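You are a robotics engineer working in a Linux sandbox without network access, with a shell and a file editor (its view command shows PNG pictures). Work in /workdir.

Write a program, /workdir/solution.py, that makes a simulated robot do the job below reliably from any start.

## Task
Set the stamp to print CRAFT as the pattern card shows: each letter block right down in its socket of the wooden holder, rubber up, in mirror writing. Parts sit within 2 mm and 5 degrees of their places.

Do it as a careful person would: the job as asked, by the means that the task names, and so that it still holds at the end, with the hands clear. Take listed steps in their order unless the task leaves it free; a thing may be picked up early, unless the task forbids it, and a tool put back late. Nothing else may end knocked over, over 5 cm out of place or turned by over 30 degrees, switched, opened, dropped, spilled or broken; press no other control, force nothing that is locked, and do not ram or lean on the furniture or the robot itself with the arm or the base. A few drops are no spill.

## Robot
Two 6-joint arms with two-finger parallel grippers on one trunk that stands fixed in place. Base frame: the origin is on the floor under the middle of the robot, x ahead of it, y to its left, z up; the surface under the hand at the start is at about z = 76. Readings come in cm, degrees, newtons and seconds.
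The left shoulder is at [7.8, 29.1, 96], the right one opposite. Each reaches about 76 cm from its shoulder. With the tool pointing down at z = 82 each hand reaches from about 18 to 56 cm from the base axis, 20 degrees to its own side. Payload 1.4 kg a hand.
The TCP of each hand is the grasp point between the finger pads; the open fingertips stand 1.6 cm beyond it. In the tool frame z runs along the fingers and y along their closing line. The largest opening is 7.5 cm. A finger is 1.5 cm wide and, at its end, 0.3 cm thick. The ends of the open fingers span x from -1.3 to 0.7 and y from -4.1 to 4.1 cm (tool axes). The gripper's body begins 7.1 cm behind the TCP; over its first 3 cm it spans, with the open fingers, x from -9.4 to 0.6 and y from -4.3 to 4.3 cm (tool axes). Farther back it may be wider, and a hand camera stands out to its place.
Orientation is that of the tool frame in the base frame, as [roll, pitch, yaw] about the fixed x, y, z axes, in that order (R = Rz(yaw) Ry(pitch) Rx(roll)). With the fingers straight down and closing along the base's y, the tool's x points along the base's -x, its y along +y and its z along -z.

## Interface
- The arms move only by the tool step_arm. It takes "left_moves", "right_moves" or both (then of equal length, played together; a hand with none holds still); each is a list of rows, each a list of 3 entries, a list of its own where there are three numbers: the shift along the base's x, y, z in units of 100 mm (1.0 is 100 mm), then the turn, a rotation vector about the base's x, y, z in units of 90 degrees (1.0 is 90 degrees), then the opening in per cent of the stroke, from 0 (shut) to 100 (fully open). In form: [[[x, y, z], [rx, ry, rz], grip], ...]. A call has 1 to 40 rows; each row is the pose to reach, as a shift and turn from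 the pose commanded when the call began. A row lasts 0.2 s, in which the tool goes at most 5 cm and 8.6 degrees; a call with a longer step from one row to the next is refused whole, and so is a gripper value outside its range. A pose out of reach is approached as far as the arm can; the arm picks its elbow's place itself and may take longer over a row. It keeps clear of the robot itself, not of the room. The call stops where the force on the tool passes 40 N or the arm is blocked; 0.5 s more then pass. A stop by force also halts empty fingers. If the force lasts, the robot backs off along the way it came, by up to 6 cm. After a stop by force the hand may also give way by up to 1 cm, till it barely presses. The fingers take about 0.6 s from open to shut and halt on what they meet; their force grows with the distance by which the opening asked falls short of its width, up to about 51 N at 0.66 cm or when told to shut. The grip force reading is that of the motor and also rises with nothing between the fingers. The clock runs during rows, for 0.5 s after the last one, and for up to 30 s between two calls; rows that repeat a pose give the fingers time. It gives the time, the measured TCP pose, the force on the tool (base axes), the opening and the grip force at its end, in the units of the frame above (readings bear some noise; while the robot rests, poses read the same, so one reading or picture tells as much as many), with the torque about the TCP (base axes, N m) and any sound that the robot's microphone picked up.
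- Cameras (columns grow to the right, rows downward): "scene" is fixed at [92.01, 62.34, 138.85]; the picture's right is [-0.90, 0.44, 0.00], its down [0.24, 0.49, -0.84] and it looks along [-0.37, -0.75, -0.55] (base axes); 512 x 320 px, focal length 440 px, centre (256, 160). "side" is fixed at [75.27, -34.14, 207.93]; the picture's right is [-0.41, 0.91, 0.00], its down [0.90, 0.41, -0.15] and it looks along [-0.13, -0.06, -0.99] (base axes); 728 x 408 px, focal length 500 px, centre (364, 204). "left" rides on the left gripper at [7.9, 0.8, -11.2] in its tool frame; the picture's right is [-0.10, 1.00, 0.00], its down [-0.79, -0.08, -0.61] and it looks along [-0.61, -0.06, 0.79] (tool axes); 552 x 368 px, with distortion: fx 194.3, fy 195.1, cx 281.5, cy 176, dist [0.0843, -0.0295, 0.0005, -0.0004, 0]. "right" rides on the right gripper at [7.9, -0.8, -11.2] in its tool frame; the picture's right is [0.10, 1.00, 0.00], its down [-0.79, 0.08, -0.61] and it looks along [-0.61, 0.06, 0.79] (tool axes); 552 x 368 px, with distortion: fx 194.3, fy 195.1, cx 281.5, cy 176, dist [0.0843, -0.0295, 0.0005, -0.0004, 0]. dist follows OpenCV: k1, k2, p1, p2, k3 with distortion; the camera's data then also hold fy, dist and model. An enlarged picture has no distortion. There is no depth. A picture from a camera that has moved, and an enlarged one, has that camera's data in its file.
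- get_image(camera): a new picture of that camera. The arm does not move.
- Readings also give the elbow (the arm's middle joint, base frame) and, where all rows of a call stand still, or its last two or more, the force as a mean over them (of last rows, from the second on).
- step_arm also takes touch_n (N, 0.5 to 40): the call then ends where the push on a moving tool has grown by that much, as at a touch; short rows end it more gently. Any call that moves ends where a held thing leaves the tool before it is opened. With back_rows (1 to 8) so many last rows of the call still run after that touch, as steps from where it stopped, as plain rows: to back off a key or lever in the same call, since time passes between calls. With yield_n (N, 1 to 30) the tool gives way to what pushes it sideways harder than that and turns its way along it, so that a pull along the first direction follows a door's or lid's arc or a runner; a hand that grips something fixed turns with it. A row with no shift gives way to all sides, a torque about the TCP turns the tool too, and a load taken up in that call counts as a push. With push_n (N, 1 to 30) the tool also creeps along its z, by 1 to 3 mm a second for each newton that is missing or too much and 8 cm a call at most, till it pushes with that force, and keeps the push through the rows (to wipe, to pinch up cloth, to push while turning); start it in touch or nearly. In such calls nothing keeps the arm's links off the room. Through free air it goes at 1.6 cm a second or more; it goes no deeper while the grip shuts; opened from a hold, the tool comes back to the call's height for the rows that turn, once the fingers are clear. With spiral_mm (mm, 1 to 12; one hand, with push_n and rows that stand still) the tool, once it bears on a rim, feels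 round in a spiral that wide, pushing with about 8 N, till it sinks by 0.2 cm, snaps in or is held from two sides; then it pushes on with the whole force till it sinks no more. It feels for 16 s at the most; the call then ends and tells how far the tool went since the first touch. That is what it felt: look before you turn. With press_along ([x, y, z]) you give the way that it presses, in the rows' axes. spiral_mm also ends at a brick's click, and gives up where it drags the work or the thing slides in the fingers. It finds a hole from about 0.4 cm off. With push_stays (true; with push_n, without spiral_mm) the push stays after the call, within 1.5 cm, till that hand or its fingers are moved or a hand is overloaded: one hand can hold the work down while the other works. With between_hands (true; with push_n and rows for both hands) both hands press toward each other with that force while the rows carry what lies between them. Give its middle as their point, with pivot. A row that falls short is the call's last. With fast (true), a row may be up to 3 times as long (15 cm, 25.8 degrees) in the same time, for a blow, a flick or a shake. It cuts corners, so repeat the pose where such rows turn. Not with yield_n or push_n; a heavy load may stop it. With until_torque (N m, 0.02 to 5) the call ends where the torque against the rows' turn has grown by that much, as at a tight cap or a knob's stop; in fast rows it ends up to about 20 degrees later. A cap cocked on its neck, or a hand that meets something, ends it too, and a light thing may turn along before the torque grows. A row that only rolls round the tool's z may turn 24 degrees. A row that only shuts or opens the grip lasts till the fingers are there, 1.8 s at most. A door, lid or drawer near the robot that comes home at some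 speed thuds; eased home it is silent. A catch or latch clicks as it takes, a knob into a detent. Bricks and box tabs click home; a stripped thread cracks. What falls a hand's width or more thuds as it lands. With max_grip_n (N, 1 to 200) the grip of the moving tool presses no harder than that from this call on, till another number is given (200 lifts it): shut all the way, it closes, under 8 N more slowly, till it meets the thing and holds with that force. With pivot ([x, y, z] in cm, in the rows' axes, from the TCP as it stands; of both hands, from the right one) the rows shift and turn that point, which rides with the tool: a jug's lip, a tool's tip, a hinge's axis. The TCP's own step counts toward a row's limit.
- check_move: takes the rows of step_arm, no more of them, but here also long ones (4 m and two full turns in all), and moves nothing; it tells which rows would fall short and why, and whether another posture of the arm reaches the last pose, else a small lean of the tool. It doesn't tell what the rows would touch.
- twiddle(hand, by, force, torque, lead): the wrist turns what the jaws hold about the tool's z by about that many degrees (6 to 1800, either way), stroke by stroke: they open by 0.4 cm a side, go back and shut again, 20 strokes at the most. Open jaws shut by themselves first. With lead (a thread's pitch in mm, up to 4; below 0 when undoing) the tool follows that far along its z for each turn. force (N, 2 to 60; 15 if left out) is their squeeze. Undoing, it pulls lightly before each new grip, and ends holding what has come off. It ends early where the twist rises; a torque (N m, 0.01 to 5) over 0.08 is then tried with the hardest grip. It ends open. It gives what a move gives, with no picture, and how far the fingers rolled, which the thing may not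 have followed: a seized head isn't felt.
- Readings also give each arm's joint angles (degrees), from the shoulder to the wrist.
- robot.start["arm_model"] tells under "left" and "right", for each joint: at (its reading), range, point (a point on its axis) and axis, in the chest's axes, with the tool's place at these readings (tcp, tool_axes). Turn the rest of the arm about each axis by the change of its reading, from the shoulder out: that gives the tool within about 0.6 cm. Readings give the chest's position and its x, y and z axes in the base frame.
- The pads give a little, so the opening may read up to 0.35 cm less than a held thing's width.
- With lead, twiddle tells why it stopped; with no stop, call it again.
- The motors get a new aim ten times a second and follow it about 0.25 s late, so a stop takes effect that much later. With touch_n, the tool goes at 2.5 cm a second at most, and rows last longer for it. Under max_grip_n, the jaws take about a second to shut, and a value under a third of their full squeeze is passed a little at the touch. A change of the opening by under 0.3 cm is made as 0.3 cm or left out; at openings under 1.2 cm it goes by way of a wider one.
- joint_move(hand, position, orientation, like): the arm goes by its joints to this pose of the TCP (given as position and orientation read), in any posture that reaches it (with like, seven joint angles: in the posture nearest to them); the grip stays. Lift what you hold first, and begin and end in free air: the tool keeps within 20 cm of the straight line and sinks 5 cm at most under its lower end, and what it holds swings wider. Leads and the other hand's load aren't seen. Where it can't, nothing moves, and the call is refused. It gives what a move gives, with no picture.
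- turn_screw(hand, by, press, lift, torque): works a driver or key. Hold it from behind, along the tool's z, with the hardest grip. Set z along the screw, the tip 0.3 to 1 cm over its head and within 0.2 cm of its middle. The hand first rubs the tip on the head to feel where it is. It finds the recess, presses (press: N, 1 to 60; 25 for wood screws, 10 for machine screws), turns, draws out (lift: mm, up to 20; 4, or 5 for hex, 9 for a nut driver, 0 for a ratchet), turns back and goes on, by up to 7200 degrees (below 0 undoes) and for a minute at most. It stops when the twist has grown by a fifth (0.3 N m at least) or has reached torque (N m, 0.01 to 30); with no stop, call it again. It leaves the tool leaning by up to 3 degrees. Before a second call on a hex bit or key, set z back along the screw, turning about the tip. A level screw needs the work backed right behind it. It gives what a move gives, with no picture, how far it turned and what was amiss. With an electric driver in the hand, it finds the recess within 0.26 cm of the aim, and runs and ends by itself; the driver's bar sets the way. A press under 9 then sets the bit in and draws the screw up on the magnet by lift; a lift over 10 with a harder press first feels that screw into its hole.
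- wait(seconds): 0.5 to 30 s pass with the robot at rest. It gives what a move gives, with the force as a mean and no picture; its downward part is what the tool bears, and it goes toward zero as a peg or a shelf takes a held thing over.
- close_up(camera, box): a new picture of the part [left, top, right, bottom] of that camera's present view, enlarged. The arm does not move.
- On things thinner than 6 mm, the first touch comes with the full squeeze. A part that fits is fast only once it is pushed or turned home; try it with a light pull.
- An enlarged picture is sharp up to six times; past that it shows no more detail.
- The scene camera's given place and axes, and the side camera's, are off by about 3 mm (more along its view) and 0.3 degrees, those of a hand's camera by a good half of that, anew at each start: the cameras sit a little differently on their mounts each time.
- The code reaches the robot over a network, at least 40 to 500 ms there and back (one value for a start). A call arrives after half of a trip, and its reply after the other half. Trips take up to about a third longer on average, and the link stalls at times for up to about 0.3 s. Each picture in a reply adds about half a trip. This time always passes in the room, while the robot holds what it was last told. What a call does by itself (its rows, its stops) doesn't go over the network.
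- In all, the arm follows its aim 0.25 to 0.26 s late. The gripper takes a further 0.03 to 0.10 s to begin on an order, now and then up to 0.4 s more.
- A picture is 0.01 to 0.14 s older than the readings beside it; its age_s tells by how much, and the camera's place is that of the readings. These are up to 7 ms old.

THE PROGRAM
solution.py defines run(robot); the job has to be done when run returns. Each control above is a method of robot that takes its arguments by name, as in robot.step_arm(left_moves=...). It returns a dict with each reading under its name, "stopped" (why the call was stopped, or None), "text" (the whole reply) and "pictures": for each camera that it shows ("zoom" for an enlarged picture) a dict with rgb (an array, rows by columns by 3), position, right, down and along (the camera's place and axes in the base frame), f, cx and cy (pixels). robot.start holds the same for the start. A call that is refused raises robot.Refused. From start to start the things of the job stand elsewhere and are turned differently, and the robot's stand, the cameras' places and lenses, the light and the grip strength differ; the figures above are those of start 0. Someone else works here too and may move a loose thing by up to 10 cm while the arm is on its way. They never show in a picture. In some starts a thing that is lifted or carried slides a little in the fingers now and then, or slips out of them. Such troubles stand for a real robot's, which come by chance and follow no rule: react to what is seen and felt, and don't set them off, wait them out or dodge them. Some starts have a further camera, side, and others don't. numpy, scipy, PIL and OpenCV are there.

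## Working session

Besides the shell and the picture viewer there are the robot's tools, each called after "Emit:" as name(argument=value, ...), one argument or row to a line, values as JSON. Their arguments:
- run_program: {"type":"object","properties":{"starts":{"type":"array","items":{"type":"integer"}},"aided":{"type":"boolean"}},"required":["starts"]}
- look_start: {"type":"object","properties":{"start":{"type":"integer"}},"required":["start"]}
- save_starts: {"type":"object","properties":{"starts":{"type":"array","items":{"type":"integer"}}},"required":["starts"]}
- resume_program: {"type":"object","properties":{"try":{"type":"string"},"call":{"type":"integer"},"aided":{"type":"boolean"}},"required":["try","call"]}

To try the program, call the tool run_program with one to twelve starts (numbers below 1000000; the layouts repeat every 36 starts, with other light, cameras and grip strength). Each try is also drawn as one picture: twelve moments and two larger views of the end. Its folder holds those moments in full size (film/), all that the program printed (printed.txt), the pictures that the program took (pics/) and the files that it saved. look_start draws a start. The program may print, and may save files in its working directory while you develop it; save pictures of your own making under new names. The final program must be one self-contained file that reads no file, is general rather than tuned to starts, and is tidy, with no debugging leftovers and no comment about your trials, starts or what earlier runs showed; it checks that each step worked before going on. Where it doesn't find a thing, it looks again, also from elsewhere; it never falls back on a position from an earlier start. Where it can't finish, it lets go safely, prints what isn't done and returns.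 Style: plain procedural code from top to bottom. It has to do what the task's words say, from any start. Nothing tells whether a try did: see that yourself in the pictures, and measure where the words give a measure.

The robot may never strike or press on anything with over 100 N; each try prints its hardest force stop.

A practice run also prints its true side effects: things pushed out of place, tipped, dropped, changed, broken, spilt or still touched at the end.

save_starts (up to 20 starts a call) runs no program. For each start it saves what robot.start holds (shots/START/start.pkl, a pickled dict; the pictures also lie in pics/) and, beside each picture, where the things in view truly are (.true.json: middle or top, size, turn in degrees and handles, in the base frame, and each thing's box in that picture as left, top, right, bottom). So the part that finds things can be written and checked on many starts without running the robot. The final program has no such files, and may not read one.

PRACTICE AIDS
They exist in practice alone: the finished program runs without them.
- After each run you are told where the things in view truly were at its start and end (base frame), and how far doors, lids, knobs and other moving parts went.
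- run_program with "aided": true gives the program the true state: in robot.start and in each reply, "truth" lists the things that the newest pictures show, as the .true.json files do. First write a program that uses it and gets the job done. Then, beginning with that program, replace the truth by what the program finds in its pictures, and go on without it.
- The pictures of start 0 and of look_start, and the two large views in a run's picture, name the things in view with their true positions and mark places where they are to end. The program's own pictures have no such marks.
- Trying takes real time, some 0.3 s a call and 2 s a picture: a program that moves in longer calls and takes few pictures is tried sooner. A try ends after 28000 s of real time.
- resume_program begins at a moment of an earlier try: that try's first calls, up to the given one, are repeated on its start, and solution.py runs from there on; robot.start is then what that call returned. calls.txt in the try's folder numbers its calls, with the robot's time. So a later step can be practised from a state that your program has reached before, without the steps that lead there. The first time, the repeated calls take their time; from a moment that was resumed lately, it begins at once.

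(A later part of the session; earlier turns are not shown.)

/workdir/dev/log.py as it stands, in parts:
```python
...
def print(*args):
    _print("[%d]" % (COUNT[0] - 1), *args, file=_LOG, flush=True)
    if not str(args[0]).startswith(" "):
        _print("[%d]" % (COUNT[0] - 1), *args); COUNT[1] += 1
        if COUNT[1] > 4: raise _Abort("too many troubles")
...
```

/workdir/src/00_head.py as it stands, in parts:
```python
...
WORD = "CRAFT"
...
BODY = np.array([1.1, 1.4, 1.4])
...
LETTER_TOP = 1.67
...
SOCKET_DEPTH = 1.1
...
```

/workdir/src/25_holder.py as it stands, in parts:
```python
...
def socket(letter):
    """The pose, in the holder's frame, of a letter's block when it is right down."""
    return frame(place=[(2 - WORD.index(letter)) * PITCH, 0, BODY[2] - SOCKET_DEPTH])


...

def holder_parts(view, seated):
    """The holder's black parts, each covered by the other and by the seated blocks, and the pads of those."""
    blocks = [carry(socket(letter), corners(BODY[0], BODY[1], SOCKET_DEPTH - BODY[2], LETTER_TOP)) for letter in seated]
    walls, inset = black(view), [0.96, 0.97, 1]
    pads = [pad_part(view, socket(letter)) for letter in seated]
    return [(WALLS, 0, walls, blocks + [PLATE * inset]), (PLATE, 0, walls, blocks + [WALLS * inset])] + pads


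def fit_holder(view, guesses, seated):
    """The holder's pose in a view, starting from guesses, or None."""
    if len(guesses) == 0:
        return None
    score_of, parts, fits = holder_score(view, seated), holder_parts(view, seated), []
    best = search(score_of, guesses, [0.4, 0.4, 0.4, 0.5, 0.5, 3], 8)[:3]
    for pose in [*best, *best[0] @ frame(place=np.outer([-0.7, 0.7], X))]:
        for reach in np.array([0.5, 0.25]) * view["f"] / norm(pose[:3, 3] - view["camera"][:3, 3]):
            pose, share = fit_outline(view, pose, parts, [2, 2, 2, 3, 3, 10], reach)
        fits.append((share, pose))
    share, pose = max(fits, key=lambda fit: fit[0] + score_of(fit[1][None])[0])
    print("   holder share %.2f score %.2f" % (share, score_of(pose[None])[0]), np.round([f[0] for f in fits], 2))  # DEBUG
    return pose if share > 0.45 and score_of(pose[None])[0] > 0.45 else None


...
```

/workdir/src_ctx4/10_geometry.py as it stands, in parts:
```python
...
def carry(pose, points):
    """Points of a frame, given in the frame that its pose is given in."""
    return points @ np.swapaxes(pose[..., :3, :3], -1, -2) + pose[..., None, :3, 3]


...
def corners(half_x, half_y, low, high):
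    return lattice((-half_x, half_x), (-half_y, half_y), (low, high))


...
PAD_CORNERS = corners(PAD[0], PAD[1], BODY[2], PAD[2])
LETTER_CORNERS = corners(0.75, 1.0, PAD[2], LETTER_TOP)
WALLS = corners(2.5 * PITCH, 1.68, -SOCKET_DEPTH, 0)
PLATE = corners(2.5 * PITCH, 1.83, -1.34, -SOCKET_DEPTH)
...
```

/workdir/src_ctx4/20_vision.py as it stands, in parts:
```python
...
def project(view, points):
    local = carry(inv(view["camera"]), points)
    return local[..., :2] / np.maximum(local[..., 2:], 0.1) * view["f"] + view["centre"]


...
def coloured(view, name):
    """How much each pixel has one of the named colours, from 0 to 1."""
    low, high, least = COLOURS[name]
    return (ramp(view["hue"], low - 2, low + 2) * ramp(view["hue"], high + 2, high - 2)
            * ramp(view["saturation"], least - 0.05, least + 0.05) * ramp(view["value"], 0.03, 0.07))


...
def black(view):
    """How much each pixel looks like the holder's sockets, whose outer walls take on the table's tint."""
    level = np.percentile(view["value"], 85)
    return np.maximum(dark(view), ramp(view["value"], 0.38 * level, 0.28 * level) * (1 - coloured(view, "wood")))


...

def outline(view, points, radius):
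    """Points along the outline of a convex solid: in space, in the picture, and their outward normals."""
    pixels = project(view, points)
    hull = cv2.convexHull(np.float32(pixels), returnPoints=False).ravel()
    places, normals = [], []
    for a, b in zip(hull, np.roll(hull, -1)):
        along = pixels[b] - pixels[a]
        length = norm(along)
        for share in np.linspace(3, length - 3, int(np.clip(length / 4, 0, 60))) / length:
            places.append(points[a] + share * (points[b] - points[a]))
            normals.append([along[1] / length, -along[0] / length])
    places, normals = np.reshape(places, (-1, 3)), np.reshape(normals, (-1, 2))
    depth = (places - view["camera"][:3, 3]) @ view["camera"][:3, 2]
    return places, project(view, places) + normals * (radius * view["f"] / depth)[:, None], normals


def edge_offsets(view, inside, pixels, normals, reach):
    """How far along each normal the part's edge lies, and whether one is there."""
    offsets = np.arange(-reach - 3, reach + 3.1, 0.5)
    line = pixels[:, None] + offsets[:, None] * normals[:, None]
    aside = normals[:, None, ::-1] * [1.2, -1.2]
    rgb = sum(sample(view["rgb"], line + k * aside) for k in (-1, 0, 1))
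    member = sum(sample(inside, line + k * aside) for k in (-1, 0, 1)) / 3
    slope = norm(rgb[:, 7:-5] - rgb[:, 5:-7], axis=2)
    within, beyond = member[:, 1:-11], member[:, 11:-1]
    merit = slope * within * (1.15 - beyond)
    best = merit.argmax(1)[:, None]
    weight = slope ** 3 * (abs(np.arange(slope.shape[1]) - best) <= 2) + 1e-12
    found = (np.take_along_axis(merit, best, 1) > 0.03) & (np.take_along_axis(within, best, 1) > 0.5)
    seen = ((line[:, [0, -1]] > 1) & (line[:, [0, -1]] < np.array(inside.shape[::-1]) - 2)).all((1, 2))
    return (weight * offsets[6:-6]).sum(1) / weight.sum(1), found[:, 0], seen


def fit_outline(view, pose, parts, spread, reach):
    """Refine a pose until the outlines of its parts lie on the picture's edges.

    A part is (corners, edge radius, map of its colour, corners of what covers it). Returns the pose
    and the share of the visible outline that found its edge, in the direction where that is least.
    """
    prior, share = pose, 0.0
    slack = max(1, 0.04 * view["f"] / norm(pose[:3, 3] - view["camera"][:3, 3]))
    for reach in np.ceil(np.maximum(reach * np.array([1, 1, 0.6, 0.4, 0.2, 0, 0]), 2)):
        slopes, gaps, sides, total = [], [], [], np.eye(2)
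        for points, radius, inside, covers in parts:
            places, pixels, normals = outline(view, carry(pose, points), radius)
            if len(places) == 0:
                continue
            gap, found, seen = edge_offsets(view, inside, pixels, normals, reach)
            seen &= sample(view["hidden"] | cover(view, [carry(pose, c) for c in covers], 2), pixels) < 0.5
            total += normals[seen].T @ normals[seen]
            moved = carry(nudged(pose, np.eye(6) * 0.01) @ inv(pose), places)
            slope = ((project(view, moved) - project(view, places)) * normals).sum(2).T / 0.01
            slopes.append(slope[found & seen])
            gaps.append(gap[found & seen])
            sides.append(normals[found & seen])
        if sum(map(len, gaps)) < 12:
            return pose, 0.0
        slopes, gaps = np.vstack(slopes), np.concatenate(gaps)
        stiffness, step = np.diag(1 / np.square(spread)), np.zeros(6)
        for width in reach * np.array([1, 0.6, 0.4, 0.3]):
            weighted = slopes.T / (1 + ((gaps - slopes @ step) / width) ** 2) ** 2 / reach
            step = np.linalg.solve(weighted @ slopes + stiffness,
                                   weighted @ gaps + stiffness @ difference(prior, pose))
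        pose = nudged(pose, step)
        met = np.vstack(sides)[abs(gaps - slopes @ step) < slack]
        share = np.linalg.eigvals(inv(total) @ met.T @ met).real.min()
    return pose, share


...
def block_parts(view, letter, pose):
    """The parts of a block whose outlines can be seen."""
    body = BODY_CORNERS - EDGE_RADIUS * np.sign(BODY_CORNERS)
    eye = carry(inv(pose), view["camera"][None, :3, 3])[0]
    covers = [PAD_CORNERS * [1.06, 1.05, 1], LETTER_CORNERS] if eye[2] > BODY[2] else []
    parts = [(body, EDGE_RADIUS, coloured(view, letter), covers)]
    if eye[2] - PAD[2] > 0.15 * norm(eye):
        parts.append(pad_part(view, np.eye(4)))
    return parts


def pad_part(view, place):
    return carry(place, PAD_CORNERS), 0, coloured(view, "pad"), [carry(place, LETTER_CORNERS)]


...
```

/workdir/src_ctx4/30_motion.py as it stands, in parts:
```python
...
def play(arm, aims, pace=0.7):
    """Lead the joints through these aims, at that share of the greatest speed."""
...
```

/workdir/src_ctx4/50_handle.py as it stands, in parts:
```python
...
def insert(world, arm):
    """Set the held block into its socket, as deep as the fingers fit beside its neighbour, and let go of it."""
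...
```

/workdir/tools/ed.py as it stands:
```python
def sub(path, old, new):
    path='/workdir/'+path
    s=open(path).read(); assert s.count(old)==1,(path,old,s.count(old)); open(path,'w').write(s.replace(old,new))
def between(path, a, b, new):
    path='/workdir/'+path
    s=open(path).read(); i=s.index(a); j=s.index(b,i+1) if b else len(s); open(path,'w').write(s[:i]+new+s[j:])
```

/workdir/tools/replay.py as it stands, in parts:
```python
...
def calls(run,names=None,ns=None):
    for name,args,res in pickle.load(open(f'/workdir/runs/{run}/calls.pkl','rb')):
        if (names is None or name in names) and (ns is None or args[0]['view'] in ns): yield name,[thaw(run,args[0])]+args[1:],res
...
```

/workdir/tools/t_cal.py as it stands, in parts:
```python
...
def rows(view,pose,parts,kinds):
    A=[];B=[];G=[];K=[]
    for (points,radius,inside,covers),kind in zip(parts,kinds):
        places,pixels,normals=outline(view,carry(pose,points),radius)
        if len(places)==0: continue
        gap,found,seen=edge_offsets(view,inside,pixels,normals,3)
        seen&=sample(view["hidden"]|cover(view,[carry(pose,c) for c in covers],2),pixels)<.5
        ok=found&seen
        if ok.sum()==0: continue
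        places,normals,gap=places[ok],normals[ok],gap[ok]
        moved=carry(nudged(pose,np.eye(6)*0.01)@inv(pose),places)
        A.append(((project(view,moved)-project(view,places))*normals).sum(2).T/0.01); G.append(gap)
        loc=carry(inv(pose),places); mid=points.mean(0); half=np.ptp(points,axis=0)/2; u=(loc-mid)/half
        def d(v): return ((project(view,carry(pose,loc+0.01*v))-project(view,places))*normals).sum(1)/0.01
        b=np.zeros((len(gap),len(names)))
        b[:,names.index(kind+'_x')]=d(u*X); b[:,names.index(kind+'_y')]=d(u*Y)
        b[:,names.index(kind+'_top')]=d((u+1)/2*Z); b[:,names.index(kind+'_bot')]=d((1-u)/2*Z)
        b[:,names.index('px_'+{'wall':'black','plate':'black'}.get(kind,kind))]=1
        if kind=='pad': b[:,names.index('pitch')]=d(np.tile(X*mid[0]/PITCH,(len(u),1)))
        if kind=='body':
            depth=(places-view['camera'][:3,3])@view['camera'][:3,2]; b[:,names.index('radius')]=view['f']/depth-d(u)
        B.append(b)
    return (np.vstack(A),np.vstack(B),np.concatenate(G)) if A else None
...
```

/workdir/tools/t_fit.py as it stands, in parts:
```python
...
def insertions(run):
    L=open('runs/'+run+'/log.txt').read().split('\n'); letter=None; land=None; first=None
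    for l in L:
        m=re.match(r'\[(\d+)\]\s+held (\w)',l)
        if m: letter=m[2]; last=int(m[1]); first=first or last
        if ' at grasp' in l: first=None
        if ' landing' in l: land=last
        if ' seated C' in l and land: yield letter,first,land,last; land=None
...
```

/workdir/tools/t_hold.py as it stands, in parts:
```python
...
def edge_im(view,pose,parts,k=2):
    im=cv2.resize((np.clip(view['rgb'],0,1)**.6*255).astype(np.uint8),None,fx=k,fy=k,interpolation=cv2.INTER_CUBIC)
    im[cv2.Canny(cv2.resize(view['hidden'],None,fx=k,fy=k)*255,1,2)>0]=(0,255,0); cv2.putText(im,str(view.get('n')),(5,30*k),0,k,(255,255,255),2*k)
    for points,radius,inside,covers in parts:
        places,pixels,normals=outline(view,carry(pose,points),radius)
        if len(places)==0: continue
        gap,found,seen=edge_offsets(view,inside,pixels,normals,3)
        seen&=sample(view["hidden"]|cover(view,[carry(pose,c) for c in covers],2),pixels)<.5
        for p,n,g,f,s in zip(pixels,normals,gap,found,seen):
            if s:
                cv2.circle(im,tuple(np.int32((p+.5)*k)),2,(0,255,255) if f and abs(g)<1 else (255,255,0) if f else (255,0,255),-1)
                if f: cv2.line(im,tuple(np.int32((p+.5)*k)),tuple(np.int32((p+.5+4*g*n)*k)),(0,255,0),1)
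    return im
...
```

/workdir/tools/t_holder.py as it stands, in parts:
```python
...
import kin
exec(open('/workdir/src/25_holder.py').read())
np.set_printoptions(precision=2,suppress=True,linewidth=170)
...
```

View /workdir/out/a.png

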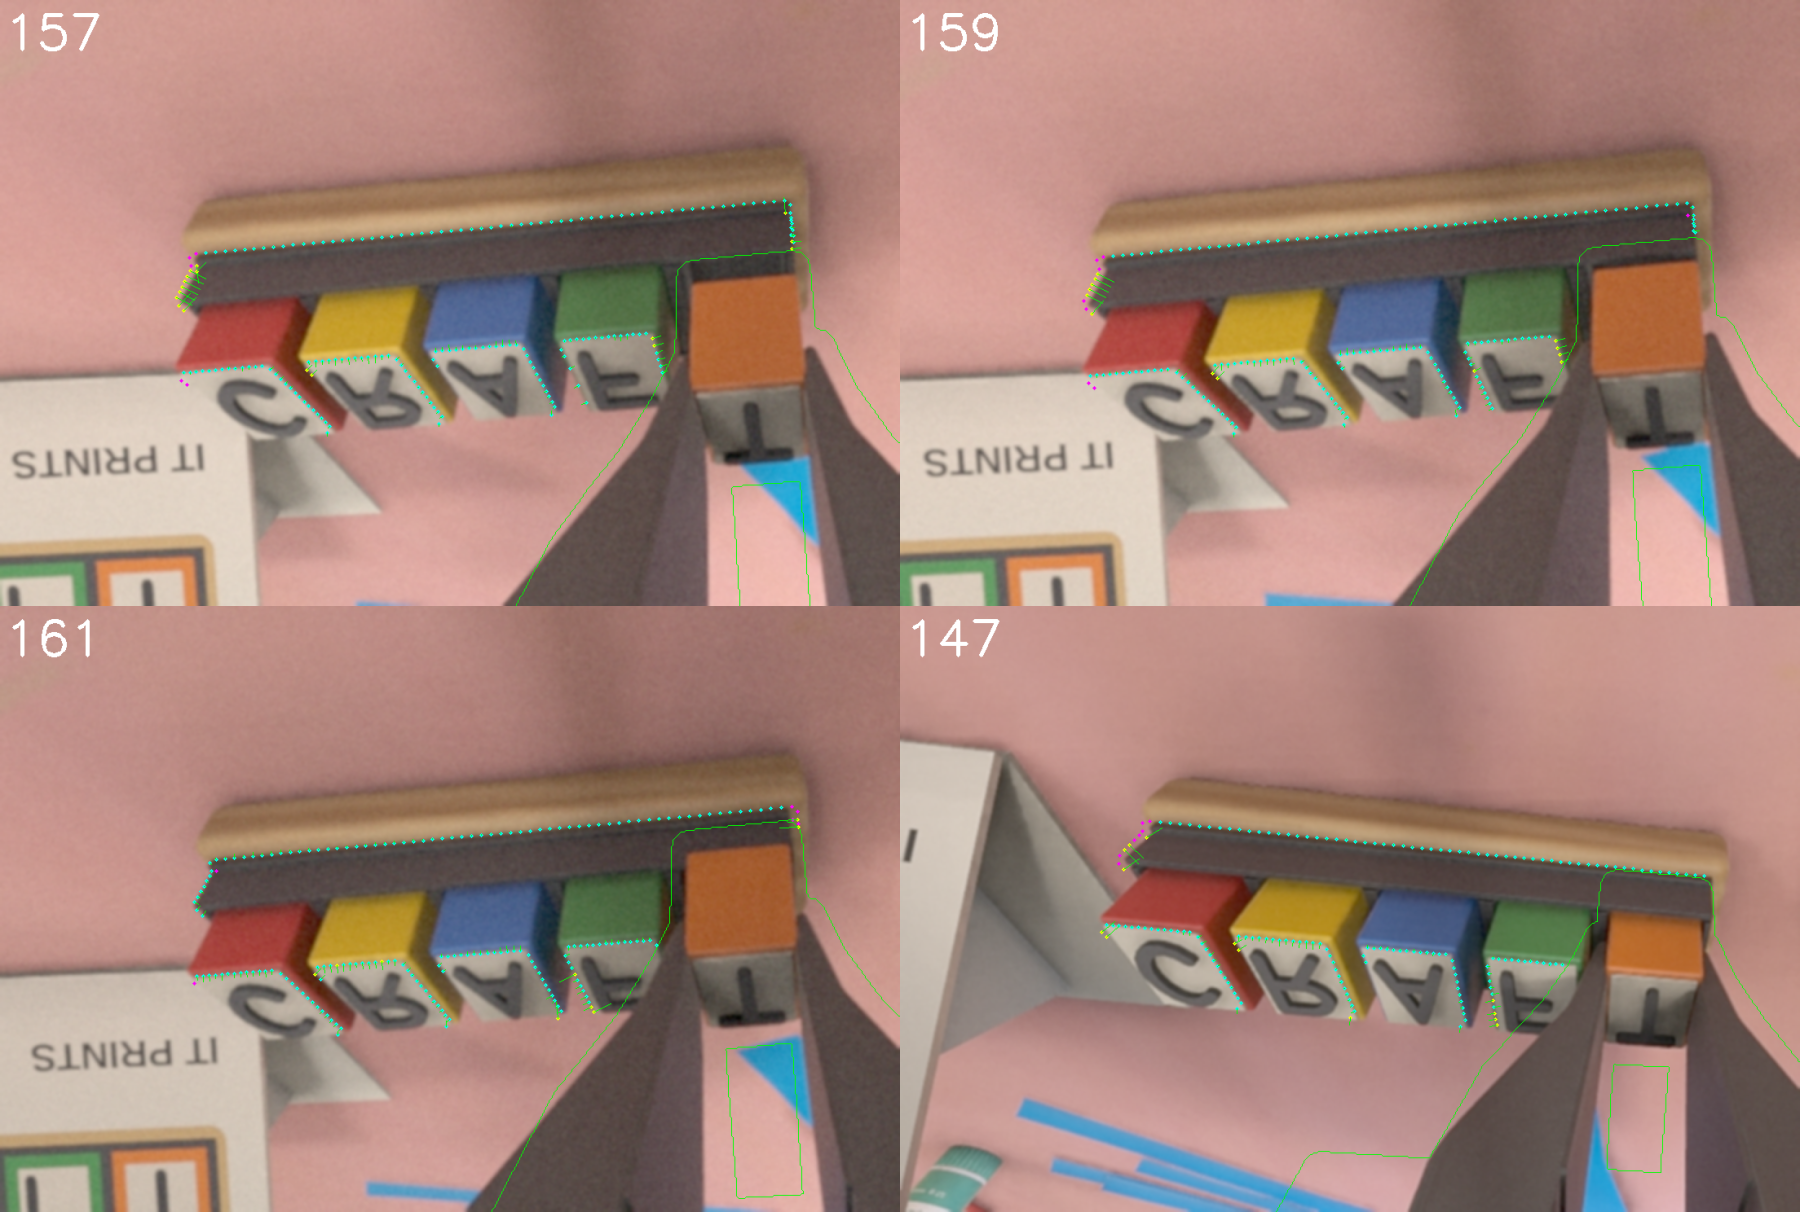

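```bash
cd /workdir && python3 - <<'EOF'
import sys; sys.path.insert(0,'tools')
from ed import *
p='src/20_vision.py'
sub(p,'''    A part is (corners, edge radius, map of its colour, corners of what covers it). Returns the pose
    and the share of the visible outline that found its edge, in the direction where that is least.''','''    A part is (corners, edge radius, map of its colour, corners of what covers it, weight). Returns the
    pose and the share of the visible outline that found its edge, in the direction where that is least.''')
sub(p,'''        slopes, gaps, sides, total = [], [], [], np.eye(2)
        for points, radius, inside, covers in parts:''','''        slopes, gaps, sides, weights, total = [], [], [], [], np.eye(2)
        for points, radius, inside, covers, weight in parts:''')
sub(p,'''            sides.append(normals[found & seen])
        if sum(map(len, gaps)) < 12:''','''            sides.append(normals[found & seen])
            weights += [weight] * len(gaps[-1])
        if len(weights) < 12:''')
sub(p,'weighted = slopes.T / (1','weighted = slopes.T * weights / (1')
sub(p,'coloured(view, letter), covers)]','coloured(view, letter), covers, 1)]')
sub(p,'''def pad_part(view, place):
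    return carry(place, PAD_CORNERS), 0, coloured(view, "pad"), [carry(place, LETTER_CORNERS)]''','''def pad_part(view, place, weight=1):
    return carry(place, PAD_CORNERS), 0, coloured(view, "pad"), [carry(place, LETTER_CORNERS)], weight''')
p='src/25_holder.py'
sub(p,'pad_part(view, socket(letter))','pad_part(view, socket(letter), 0.04)')
sub(p,'blocks + [PLATE * inset]), (PLATE, 0, walls, blocks + [WALLS * inset])]','blocks + [PLATE * inset], 1), (PLATE, 0, walls, blocks + [WALLS * inset], 1)]')
sub('tools/t_hold.py','for points,radius,inside,covers in parts','for points,radius,inside,covers,_ in parts')
sub('tools/t_cal.py','(points,radius,inside,covers),kind','(points,radius,inside,covers,_),kind')
EOF
cat > tools/t_seq.py <<'EOF'
# refit every close holder view during insertions; print the spread of the height of the holder at the socket, and share
from t_fit import *
def one(run):
    out=[]
    for letter,first,land,last in insertions(run):
        zs=[];sh=[]
        for name,a,r in calls(run,['fit_holder'],range(first,last+1)):
            buf=io.StringIO()
            with contextlib.redirect_stdout(buf): H=fit_holder(a[0],a[1],list(WORD[:WORD.index(letter)]))
            zs.append(np.nan if H is None else (H@socket(letter))[2,3]-79.4); sh.append(float(buf.getvalue().split()[2]))
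        out.append('%s %-12s min share %.2f z %s'%(letter,run,min(sh),np.array(zs)[:10]))
    return out
from multiprocessing import Pool
for s in sorted(sum(Pool(2).map(one,sys.argv[1:]),[]),key=lambda s:WORD.index(s[0])): print(s)
EOF
export OMP_NUM_THREADS=1; python3 tools/t_fit.py $(ls runs | grep -E '^01[56]') | grep -E "^[RT]"; PYTHONPATH=tools python3 tools/t_seq.py $(ls runs | grep -E '^01[56]') | grep -E "^[CFT]"
```

```text
R 015_start0   85 | [-0.29  0.31  2.27] [0.3  2.27] sunk 0.02 dH [0.01] | [ 0.01 -0.08  0.72] [-0.13  0.74] sunk 0.39 dH [-0.14]
R 015_start10  67 | [0.01 0.21 1.92] [0.15 2.  ] sunk 0.01 dH [-0.03] | [ 0.03 -0.04  0.16] [-0.13  0.23] sunk 0.90 dH [-0.11]
R 015_start19  75 | [-0.09  0.35  1.87] [0.3  1.94] sunk 0.00 dH [-0.07] | [ 0.02 -0.04  0.42] [-0.12  0.48] sunk 0.61 dH [-0.11]
R 015_start7   72 | [-0.18 -0.01  1.77] [-0.03  1.78] sunk 0.00 dH [-0.12] | [-0.01 -0.09  0.91] [-0.12  0.92] sunk 0.21 dH [-0.13]
R 016_start1   71 | [-0.14  0.12  1.96] [0.08 2.  ] sunk 0.01 dH [-0.04] | [ 0.04 -0.06  0.95] [-0.13  0.99] sunk 0.16 dH [-0.1]
R 016_start12  68 | [-0.02  0.23  2.28] [0.18 2.31] sunk 0.02 dH [-0.01] | [ 0.04 -0.08  0.6 ] [-0.16  0.66] sunk 0.50 dH [-0.17]
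R 016_start14  70 | [-0.06  0.25  1.95] [0.23 1.98] sunk 0.01 dH [0.03] | [ 0.04 -0.01  0.61] [-0.05  0.65] sunk 0.35 dH [-0.01]
R 016_start3   80 | [-0.26  0.38  2.12] [0.33 2.15] sunk 0.00 dH [-0.03] | [ 0.01 -0.1   0.42] [-0.2   0.48] sunk 0.67 dH [-0.12]
R 016_start31  81 | [-0.03  0.01  1.81] [-0.03  1.86] sunk 0.01 dH [-0.09] | [-0.03 -0.08  0.15] [-0.14  0.2 ] sunk 0.93 dH [-0.16]
R 016_start5   77 | [-0.14  0.22  1.68] [0.19 1.69] sunk 0.02 dH [0.03] | [ 0.04 -0.04  0.76] [-0.08  0.78] sunk 0.27 dH [-0.01]
R 016_start6   73 | [-0.06  0.2   1.99] [0.14 2.07] sunk 0.02 dH [-0.04] | [ 0.   -0.09  0.97] [-0.18  1.05] sunk 0.20 dH [-0.09]
R 016_start9   101 | [0.   0.16 2.26] [0.12 2.3 ] sunk 0.02 dH [-0.04] | [-0.   -0.06  0.14] [-0.13  0.18] sunk 0.95 dH [-0.13]
T 015_start0   160 | [0.16 0.28 2.31] [0.23 2.37] sunk 0.04 dH [0.07] | [ 0.01 -0.04  0.61] [-0.11  0.65] sunk 0.40 dH [-0.08]
T 015_start19  148 | [-0.11  0.14  1.62] [0.11 1.64] sunk 0.01 dH [-0.02] | [-0.03 -0.01  0.08] [-0.07  0.12] sunk 0.87 dH [0.09]
T 015_start7   148 | [0.18 0.3  1.83] [0.27 1.88] sunk 0.03 dH [0.08] | [-0.02  0.02  0.01] [-0.03  0.03] sunk 0.90 dH [-0.22]
T 016_start1   148 | [-0.29  0.5   1.65] [0.46 1.64] sunk 0.00 dH [0.06] | [-0.05  0.13  0.51] [0.06 0.54] sunk 0.40 dH [-0.03]
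T 016_start12  148 | [-0.17  0.25  1.81] [0.21 1.84] sunk 0.00 dH [-0.02] | [-0.02  0.05  0.06] [-0.04  0.12] sunk 0.87 dH [-0.06]
T 016_start14  183 | [-0.16  0.19  1.83] [0.16 1.87] sunk 0.02 dH [-0.04] | [-0.02 -0.02  0.54] [-0.06  0.59] sunk 0.38 dH [0.16]
T 016_start31  171 | [-0.07  0.23  2.2 ] [0.18 2.25] sunk 0.03 dH [-0.04] | [-0.01 -0.02  0.02] [-0.11  0.08] sunk 0.95 dH [0.02]
T 016_start5   162 | [-0.28 -0.43  1.53] [-0.54  1.6 ] sunk 0.05 dH [-0.26] | [-0.21 -0.56  1.  ] [-0.66  1.07] sunk 0.05 dH [-0.27]
T 016_start6   164 | [-0.09  0.07  1.55] [0.01 1.61] sunk 0.02 dH [-0.04] | [-0.03 -0.01  0.01] [-0.09  0.08] sunk 0.95 dH [-0.03]
T 016_start9   188 | [-0.12  0.16  1.77] [0.13 1.8 ] sunk 0.02 dH [-0.05] | [-0.03  0.04  0.01] [-0.05  0.07] sunk 0.92 dH [-0.03]Traceback (most recent call last):
  File "/workdir/tools/t_seq.py", line 2, in <module>
    from t_fit import *
  File "/workdir/tools/t_fit.py", line 2, in <module>
    import replay
  File "/workdir/tools/replay.py", line 2, in <module>
    from data import sheet
  File "/workdir/tools/data.py", line 1, in <module>
    import pickle,glob,cv2,numpy as np
ModuleNotFoundError: No module named 'cv2'
```

```bash
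cd /workdir && export OMP_NUM_THREADS=1; python3 tools/t_seq.py $(ls runs | grep -E '^01[56]') | grep -E "^[CFT]"
```

```text
C 015_start0   min share 0.79 z [0.15 0.12 0.17 0.18 0.14 0.16 0.1 ]
C 015_start10  min share 0.68 z [0.01 0.01 0.09 0.09 0.   0.07]
C 015_start19  min share 0.93 z [0.19 0.21 0.24 0.24 0.22]
C 015_start7   min share 0.83 z [0.26 0.2  0.29 0.29 0.3  0.22 0.27]
C 016_start1   min share 0.81 z [0.06 0.13 0.07 0.05 0.09 0.04 0.07]
C 016_start12  min share 0.85 z [0.21 0.15 0.22 0.24 0.21 0.23 0.15 0.18]
C 016_start14  min share 0.79 z [0.07 0.09 0.11 0.13 0.14 0.07]
C 016_start3   min share 0.68 z [0.06 0.14 0.08 0.07 0.04]
C 016_start31  min share 0.68 z [0.13 0.08 0.19 0.19 0.22 0.23 0.21 0.17]
C 016_start5   min share 0.79 z [0.28 0.15 0.16 0.17 0.2  0.24 0.18 0.07 0.16]
C 016_start6   min share 0.67 z [0.15 0.21 0.14 0.15 0.12 0.17 0.15 0.12]
C 016_start9   min share 0.77 z [0.11 0.21 0.12 0.19 0.14 0.15 0.16 0.09]
F 015_start0   min share 0.71 z [0.08 0.18 0.15 0.15 0.08]
F 015_start10  min share 0.71 z [-0.01 -0.03  0.09  0.07 -0.   -0.01]
F 015_start19  min share 0.70 z [0.17 0.24 0.22 0.24 0.22 0.21]
F 015_start7   min share 0.61 z [ 0.07  0.08  0.07  0.05  0.01 -0.08  0.1 ]
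F 016_start1   min share 0.61 z [0.23 0.17 0.16 0.16 0.16 0.18 0.17 0.16 0.13]
F 016_start12  min share 0.60 z [0.14 0.27 0.22 0.23 0.24 0.22 0.19]
F 016_start14  min share 0.55 z [0.07 0.05 0.14 0.12 0.12 0.12 0.07 0.03]
F 016_start31  min share 0.61 z [0.13 0.3  0.22 0.25 0.17 0.3 ]
F 016_start5   min share 0.66 z [0.14 0.12 0.23 0.22 0.23 0.13 0.11]
F 016_start6   min share 0.70 z [0.1  0.16 0.14 0.15 0.15 0.14 0.09 0.1 ]
F 016_start9   min share 0.65 z [0.13 0.14 0.19 0.21 0.21 0.15 0.2 ]
T 015_start0   min share 0.47 z [0.23 0.23 0.2  0.22 0.2  0.21 0.22 0.1  0.12 0.34]
T 015_start19  min share 0.60 z [0.28 0.13 0.19 0.24 0.17 0.13]
T 015_start7   min share 0.51 z [ 0.23  0.33  0.09  0.24  0.09  0.24  0.27 -0.03  0.1 ]
T 016_start1   min share 0.47 z [0.34 0.23 0.26 0.56 0.47 0.56 0.36]
T 016_start12  min share 0.52 z [0.32 0.31 0.25 0.27 0.27 0.33 0.2  0.24]
T 016_start14  min share 0.59 z [0.22 0.21 0.18 0.24 0.11]
T 016_start31  min share 0.58 z [0.23 0.29 0.31 0.3  0.23 0.36]
T 016_start5   min share 0.53 z [-0.09  0.16  0.23  0.24  0.26  0.26  0.24  0.13]
T 016_start6   min share 0.60 z [0.5  0.28 0.3  0.32 0.26 0.27]
T 016_start9   min share 0.36 z [0.27  nan 0.29 0.29 0.25 0.24]
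```

```bash
cd /workdir && python3 tools/t_hold.py CRAF 016_start1:141,145 016_start9:179 015_start0:139
```

```text
   holder share 0.47 score 1.65 [0.47 0.45 0.45 0.47 0.46]
   holder share 0.47 score 1.66 [0.46 0.45 0.47 0.43 0.45]
   holder share 0.36 score 1.61 [0.36 0.36 0.34 0.34 0.35]
   holder share 0.64 score 1.53 [0.62 0.64 0.6  0.62 0.31]
```

View /workdir/out/a.png

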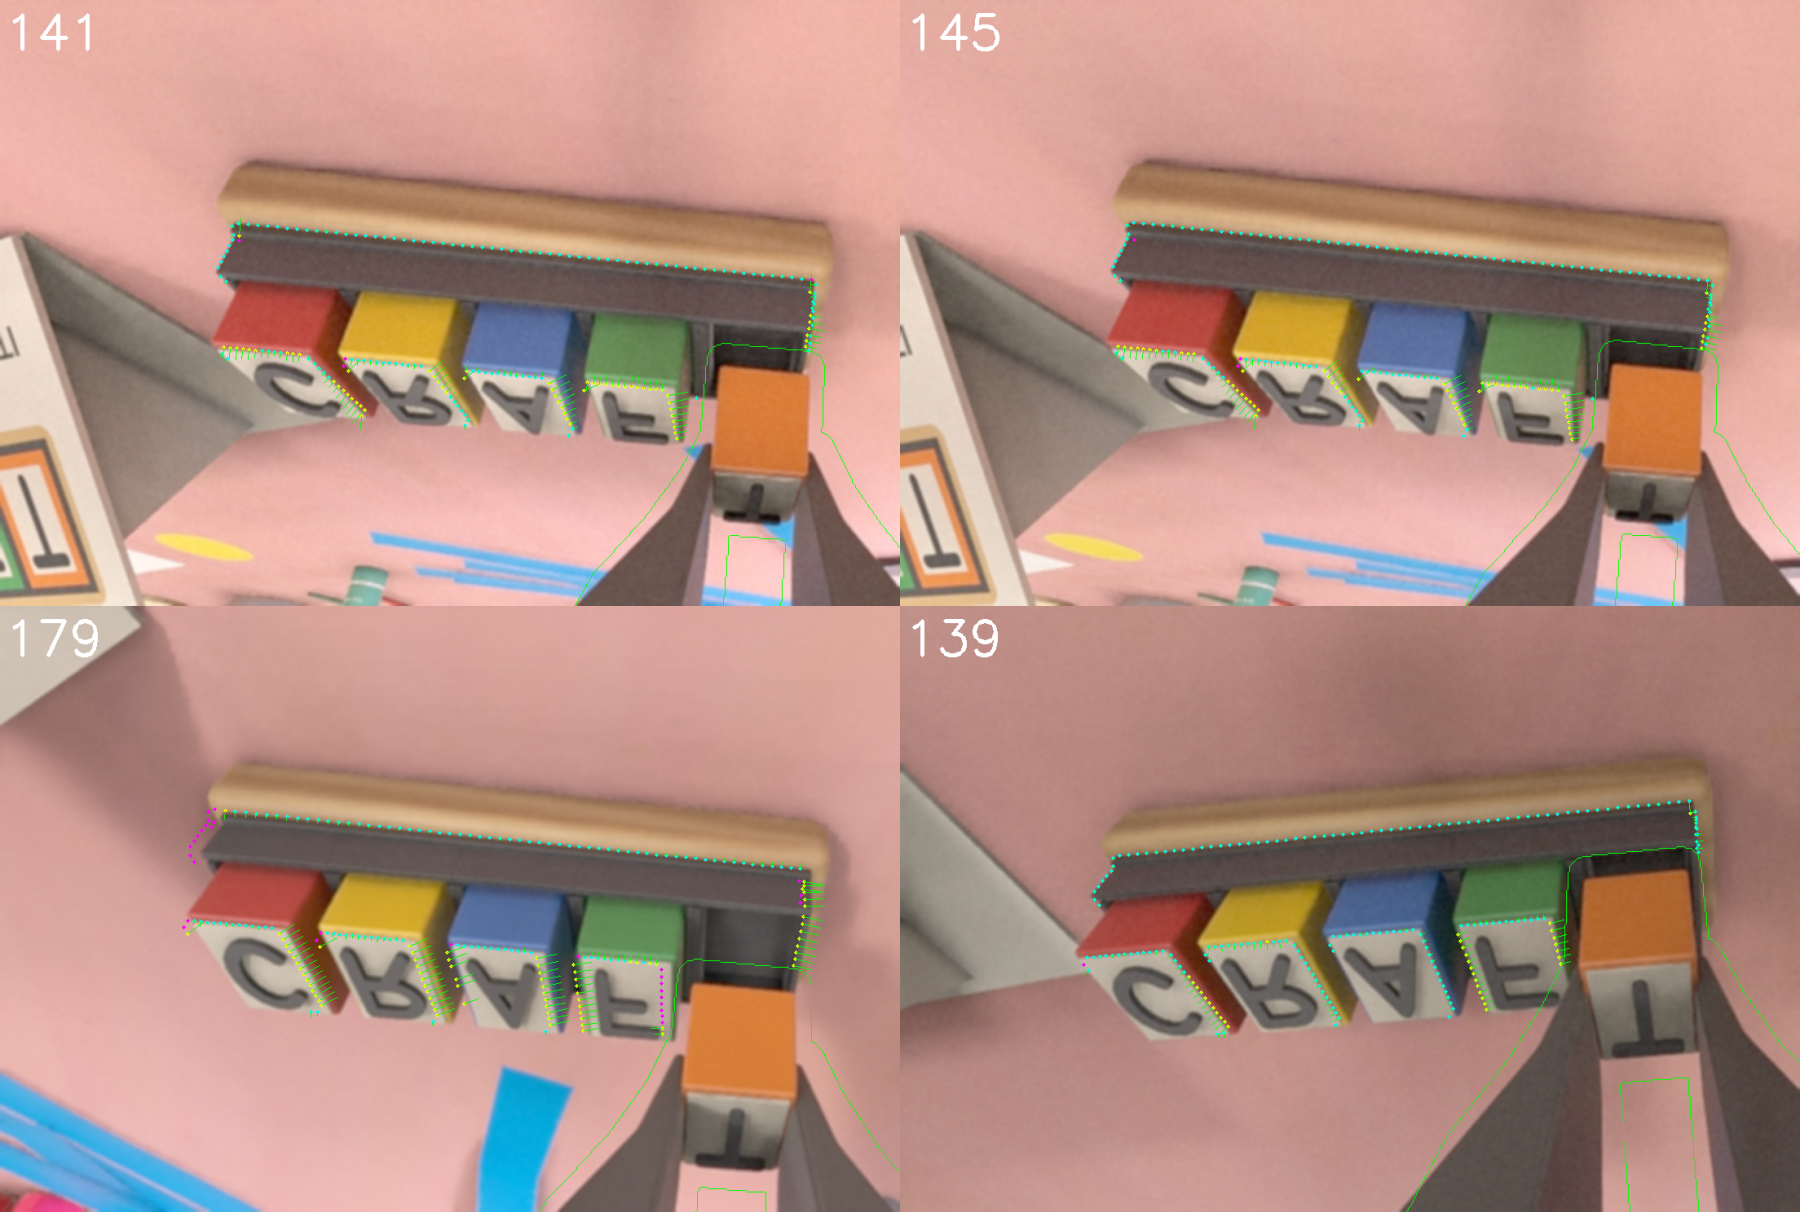

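```bash
cd /workdir && python3 - <<'EOF'
import sys; sys.path.insert(0,'tools')
from ed import *
p='src/20_vision.py'
between(p,'def outline(','def edge_offsets','''def outline(view, solids, radius):
    """Points along the outline of joined convex solids: in space, in the picture, and their outward normals."""
    places, normals, hulls = [], [], []
    for points in solids:
        points = points[cv2.convexHull(np.float32(project(view, points)), returnPoints=False).ravel()]
        pixels = project(view, points)
        sides = np.roll(pixels, -1, 0) - pixels
        outward = sides[:, ::-1] * [1, -1] / norm(sides, axis=1, keepdims=True)
        hulls.append((outward, (outward * pixels).sum(1)))
        for a, b, length, normal in zip(points, np.roll(points, -1, 0), norm(sides, axis=1), outward):
            shares = np.linspace(3, length - 3, int(min(length / 4, 60))) / length
            places.append(a + np.outer(shares, b - a))
            normals.append(np.tile(normal, (len(shares), 1)))
    places, normals = np.vstack(places), np.vstack(normals)
    depth = (places - view["camera"][:3, 3]) @ view["camera"][:3, 2]
    pixels = project(view, places) + normals * (radius * view["f"] / depth)[:, None]
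    outer = np.all([(pixels @ outward.T - offsets).max(1) > -0.3 for outward, offsets in hulls], 0)
    return places[outer], pixels[outer], normals[outer]


''')
sub(p,'A part is (corners, edge radius, map of its colour, corners of what covers it, weight). Returns the\n    pose and the','A part is (its solids, edge radius, map of its colour, solids that cover it, weight). Returns the\n    pose and the')
sub(p,'''        for points, radius, inside, covers, weight in parts:
            places, pixels, normals = outline(view, carry(pose, points), radius)''','''        for solids, radius, inside, covers, weight in parts:
            places, pixels, normals = outline(view, carry(pose, np.array(solids)), radius)''')
sub(p,'parts = [(body, EDGE','parts = [([body], EDGE')
sub(p,'return carry(place, PAD_CORNERS), 0','return [carry(place, PAD_CORNERS)], 0')
between('src/25_holder.py','def holder_parts','def fit_holder','''def holder_parts(view, seated):
    """The holder's black sockets, and the pads of the seated blocks, which count little as they have play."""
    blocks = [carry(socket(letter), corners(BODY[0], BODY[1], SOCKET_DEPTH - BODY[2], LETTER_TOP)) for letter in seated]
    return [([WALLS, PLATE], 0, black(view), blocks, 1)] + [pad_part(view, socket(letter), 0.04) for letter in seated]


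''')
sub('tools/t_hold.py','carry(pose,points)','carry(pose,np.array(points))')
EOF
export OMP_NUM_THREADS=1; python3 tools/t_seq.py $(ls runs | grep -E '^01[56]') > out/seq.txt; grep -E "^[FT]" out/seq.txt; sort -k5 -n out/seq.txt | head -5;  python3 tools/t_fit.py $(ls runs | grep -E '^01[56]') | grep -E "^[T]"
```

```text
F 015_start0   min share 0.72 z [0.08 0.18 0.15 0.15 0.08]
F 015_start10  min share 0.71 z [-0.01 -0.03  0.09  0.07 -0.   -0.01]
F 015_start19  min share 0.71 z [0.17 0.24 0.22 0.24 0.22 0.21]
F 015_start7   min share 0.62 z [ 0.07  0.08  0.07  0.05  0.01 -0.08  0.09]
F 016_start1   min share 0.61 z [0.23 0.17 0.16 0.16 0.16 0.18 0.17 0.16 0.13]
F 016_start12  min share 0.62 z [0.13 0.27 0.22 0.23 0.24 0.22 0.19]
F 016_start14  min share 0.55 z [0.07 0.05 0.14 0.13 0.12 0.12 0.07 0.03]
F 016_start31  min share 0.62 z [0.13 0.3  0.22 0.25 0.16 0.3 ]
F 016_start5   min share 0.66 z [0.14 0.12 0.23 0.22 0.23 0.13 0.11]
F 016_start6   min share 0.72 z [0.1  0.16 0.14 0.15 0.15 0.14 0.09 0.1 ]
F 016_start9   min share 0.66 z [0.13 0.14 0.18 0.2  0.2  0.15 0.2 ]
T 015_start0   min share 0.58 z [0.13 0.12 0.15 0.14 0.15 0.17 0.16 0.1  0.11 0.23]
T 015_start19  min share 0.59 z [0.24 0.13 0.19 0.22 0.16 0.14]
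T 015_start7   min share 0.51 z [ 0.01  0.11  0.06 -0.03  0.01 -0.06 -0.03 -0.04  0.1 ]
T 016_start1   min share 0.57 z [0.25 0.21 0.28 0.37 0.31 0.36 0.3 ]
T 016_start12  min share 0.52 z [0.3  0.28 0.24 0.27 0.22 0.28 0.16 0.24]
T 016_start14  min share 0.64 z [0.14 0.18 0.18 0.21 0.11]
T 016_start31  min share 0.58 z [0.2  0.27 0.28 0.27 0.23 0.36]
T 016_start5   min share 0.55 z [-0.05  0.15  0.23  0.2   0.52  0.22  0.23  0.13]
T 016_start6   min share 0.60 z [0.49 0.29 0.29 0.3  0.26 0.27]
T 016_start9   min share 0.52 z [0.23 0.24 0.23 0.22 0.25 0.24]
T 015_start7   min share 0.51 z [ 0.01  0.11  0.06 -0.03  0.01 -0.06 -0.03 -0.04  0.1 ]
T 016_start12  min share 0.52 z [0.3  0.28 0.24 0.27 0.22 0.28 0.16 0.24]
T 016_start9   min share 0.52 z [0.23 0.24 0.23 0.22 0.25 0.24]
F 016_start14  min share 0.55 z [0.07 0.05 0.14 0.13 0.12 0.12 0.07 0.03]
T 016_start5   min share 0.55 z [-0.05  0.15  0.23  0.2   0.52  0.22  0.23  0.13]
T 015_start0   160 | [0.21 0.15 2.55] [0.1 2.6] sunk 0.04 dH [-0.06] | [ 0.   -0.05  0.62] [-0.11  0.66] sunk 0.40 dH [-0.09]
T 015_start19  148 | [-0.1   0.13  1.63] [0.1  1.65] sunk 0.01 dH [-0.03] | [-0.03  0.01  0.07] [-0.06  0.11] sunk 0.87 dH [0.1]
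T 015_start7   148 | [0.23 0.13 2.12] [0.09 2.17] sunk 0.03 dH [-0.08] | [-0.02  0.02  0.01] [-0.03  0.03] sunk 0.90 dH [-0.22]
T 016_start1   148 | [-0.27  0.3   1.84] [0.25 1.84] sunk 0.00 dH [-0.04] | [-0.05  0.06  0.56] [-0.01  0.6 ] sunk 0.40 dH [-0.06]
T 016_start12  148 | [-0.15  0.21  1.86] [0.17 1.89] sunk 0.00 dH [-0.05] | [-0.02  0.05  0.06] [-0.04  0.12] sunk 0.87 dH [-0.06]
T 016_start14  183 | [-0.15  0.17  1.86] [0.14 1.9 ] sunk 0.02 dH [-0.05] | [-0.02 -0.02  0.54] [-0.06  0.59] sunk 0.38 dH [0.17]
T 016_start31  171 | [-0.06  0.21  2.23] [0.16 2.28] sunk 0.03 dH [-0.06] | [-0.01 -0.02  0.02] [-0.11  0.08] sunk 0.95 dH [0.02]
T 016_start5   162 | [-0.28 -0.44  1.54] [-0.54  1.6 ] sunk 0.05 dH [-0.27] | [-0.21 -0.56  1.  ] [-0.66  1.07] sunk 0.05 dH [-0.27]
T 016_start6   164 | [-0.08  0.06  1.56] [0.   1.63] sunk 0.02 dH [-0.05] | [-0.03 -0.01  0.01] [-0.09  0.08] sunk 0.95 dH [-0.03]
T 016_start9   188 | [-0.11  0.11  1.84] [0.07 1.86] sunk 0.02 dH [-0.08] | [-0.03  0.05  0.01] [-0.05  0.07] sunk 0.92 dH [-0.03]
```

```bash
cd /workdir && python3 - <<'EOF'
import sys; sys.path.insert(0,'tools')
from ed import *
p='src/20_vision.py'
sub(p,'total += normals[seen].T @ normals[seen]','total += weight * normals[seen].T @ normals[seen]')
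sub(p,'sides.append(normals[found & seen])','sides.append(np.sqrt(weight) * normals[found & seen])')
sub('src/25_holder.py','0.04) for','0.06) for')
EOF
export OMP_NUM_THREADS=1; python3 tools/t_seq.py $(ls runs | grep -E '^01[56]') > out/seq.txt; grep -E "^[T]" out/seq.txt; sort -k5 -n out/seq.txt | head -8; python3 - <<'EOF'
import re,numpy as np
for l in open('/workdir/out/seq.txt'):
    z=np.array(l.split('[')[1].split(']')[0].split(),float)[1:]
    if not np.ptp(z)<0.17: print('spread',l.strip())
EOF
```

```text
T 015_start0   min share 0.80 z [0.14 0.13 0.16 0.14 0.15 0.17 0.16 0.1  0.11 0.22]
T 015_start19  min share 0.78 z [0.24 0.13 0.19 0.23 0.16 0.15]
T 015_start7   min share 0.78 z [ 0.01  0.13  0.06 -0.02  0.04 -0.03 -0.02 -0.04  0.09]
T 016_start1   min share 0.86 z [0.27 0.21 0.29 0.35 0.3  0.35 0.33]
T 016_start12  min share 0.84 z [0.31 0.28 0.24 0.26 0.23 0.28 0.17 0.25]
T 016_start14  min share 0.53 z [0.14 0.18 0.18 0.21 0.09]
T 016_start31  min share 0.77 z [0.2  0.27 0.28 0.27 0.23 0.36]
T 016_start5   min share 0.74 z [-0.02  0.15  0.22  0.21  0.2   0.22  0.23  0.13]
T 016_start6   min share 0.78 z [0.49 0.27 0.3  0.3  0.26 0.27]
T 016_start9   min share 0.81 z [0.24 0.24 0.26 0.24 0.22 0.27]
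T 016_start14  min share 0.53 z [0.14 0.18 0.18 0.21 0.09]
T 016_start5   min share 0.74 z [-0.02  0.15  0.22  0.21  0.2   0.22  0.23  0.13]
T 016_start31  min share 0.77 z [0.2  0.27 0.28 0.27 0.23 0.36]
T 015_start19  min share 0.78 z [0.24 0.13 0.19 0.23 0.16 0.15]
T 015_start7   min share 0.78 z [ 0.01  0.13  0.06 -0.02  0.04 -0.03 -0.02 -0.04  0.09]
T 016_start6   min share 0.78 z [0.49 0.27 0.3  0.3  0.26 0.27]
T 015_start0   min share 0.80 z [0.14 0.13 0.16 0.14 0.15 0.17 0.16 0.1  0.11 0.22]
C 016_start31  min share 0.81 z [0.11 0.06 0.17 0.17 0.21 0.2  0.2  0.17]
spread R 016_start31  min share 0.88 z [0.12 0.31 0.18 0.18 0.09 0.24]
spread A 015_start10  min share 0.88 z [-0.07  0.11 -0.02 -0.01  0.02 -0.08]
spread A 016_start31  min share 0.93 z [0.13 0.26 0.14 0.14 0.15 0.17 0.16 0.08 0.06]
spread F 015_start7   min share 0.91 z [ 0.07  0.08  0.08  0.06  0.02 -0.08  0.1 ]
spread T 015_start7   min share 0.78 z [ 0.01  0.13  0.06 -0.02  0.04 -0.03 -0.02 -0.04  0.09]
```

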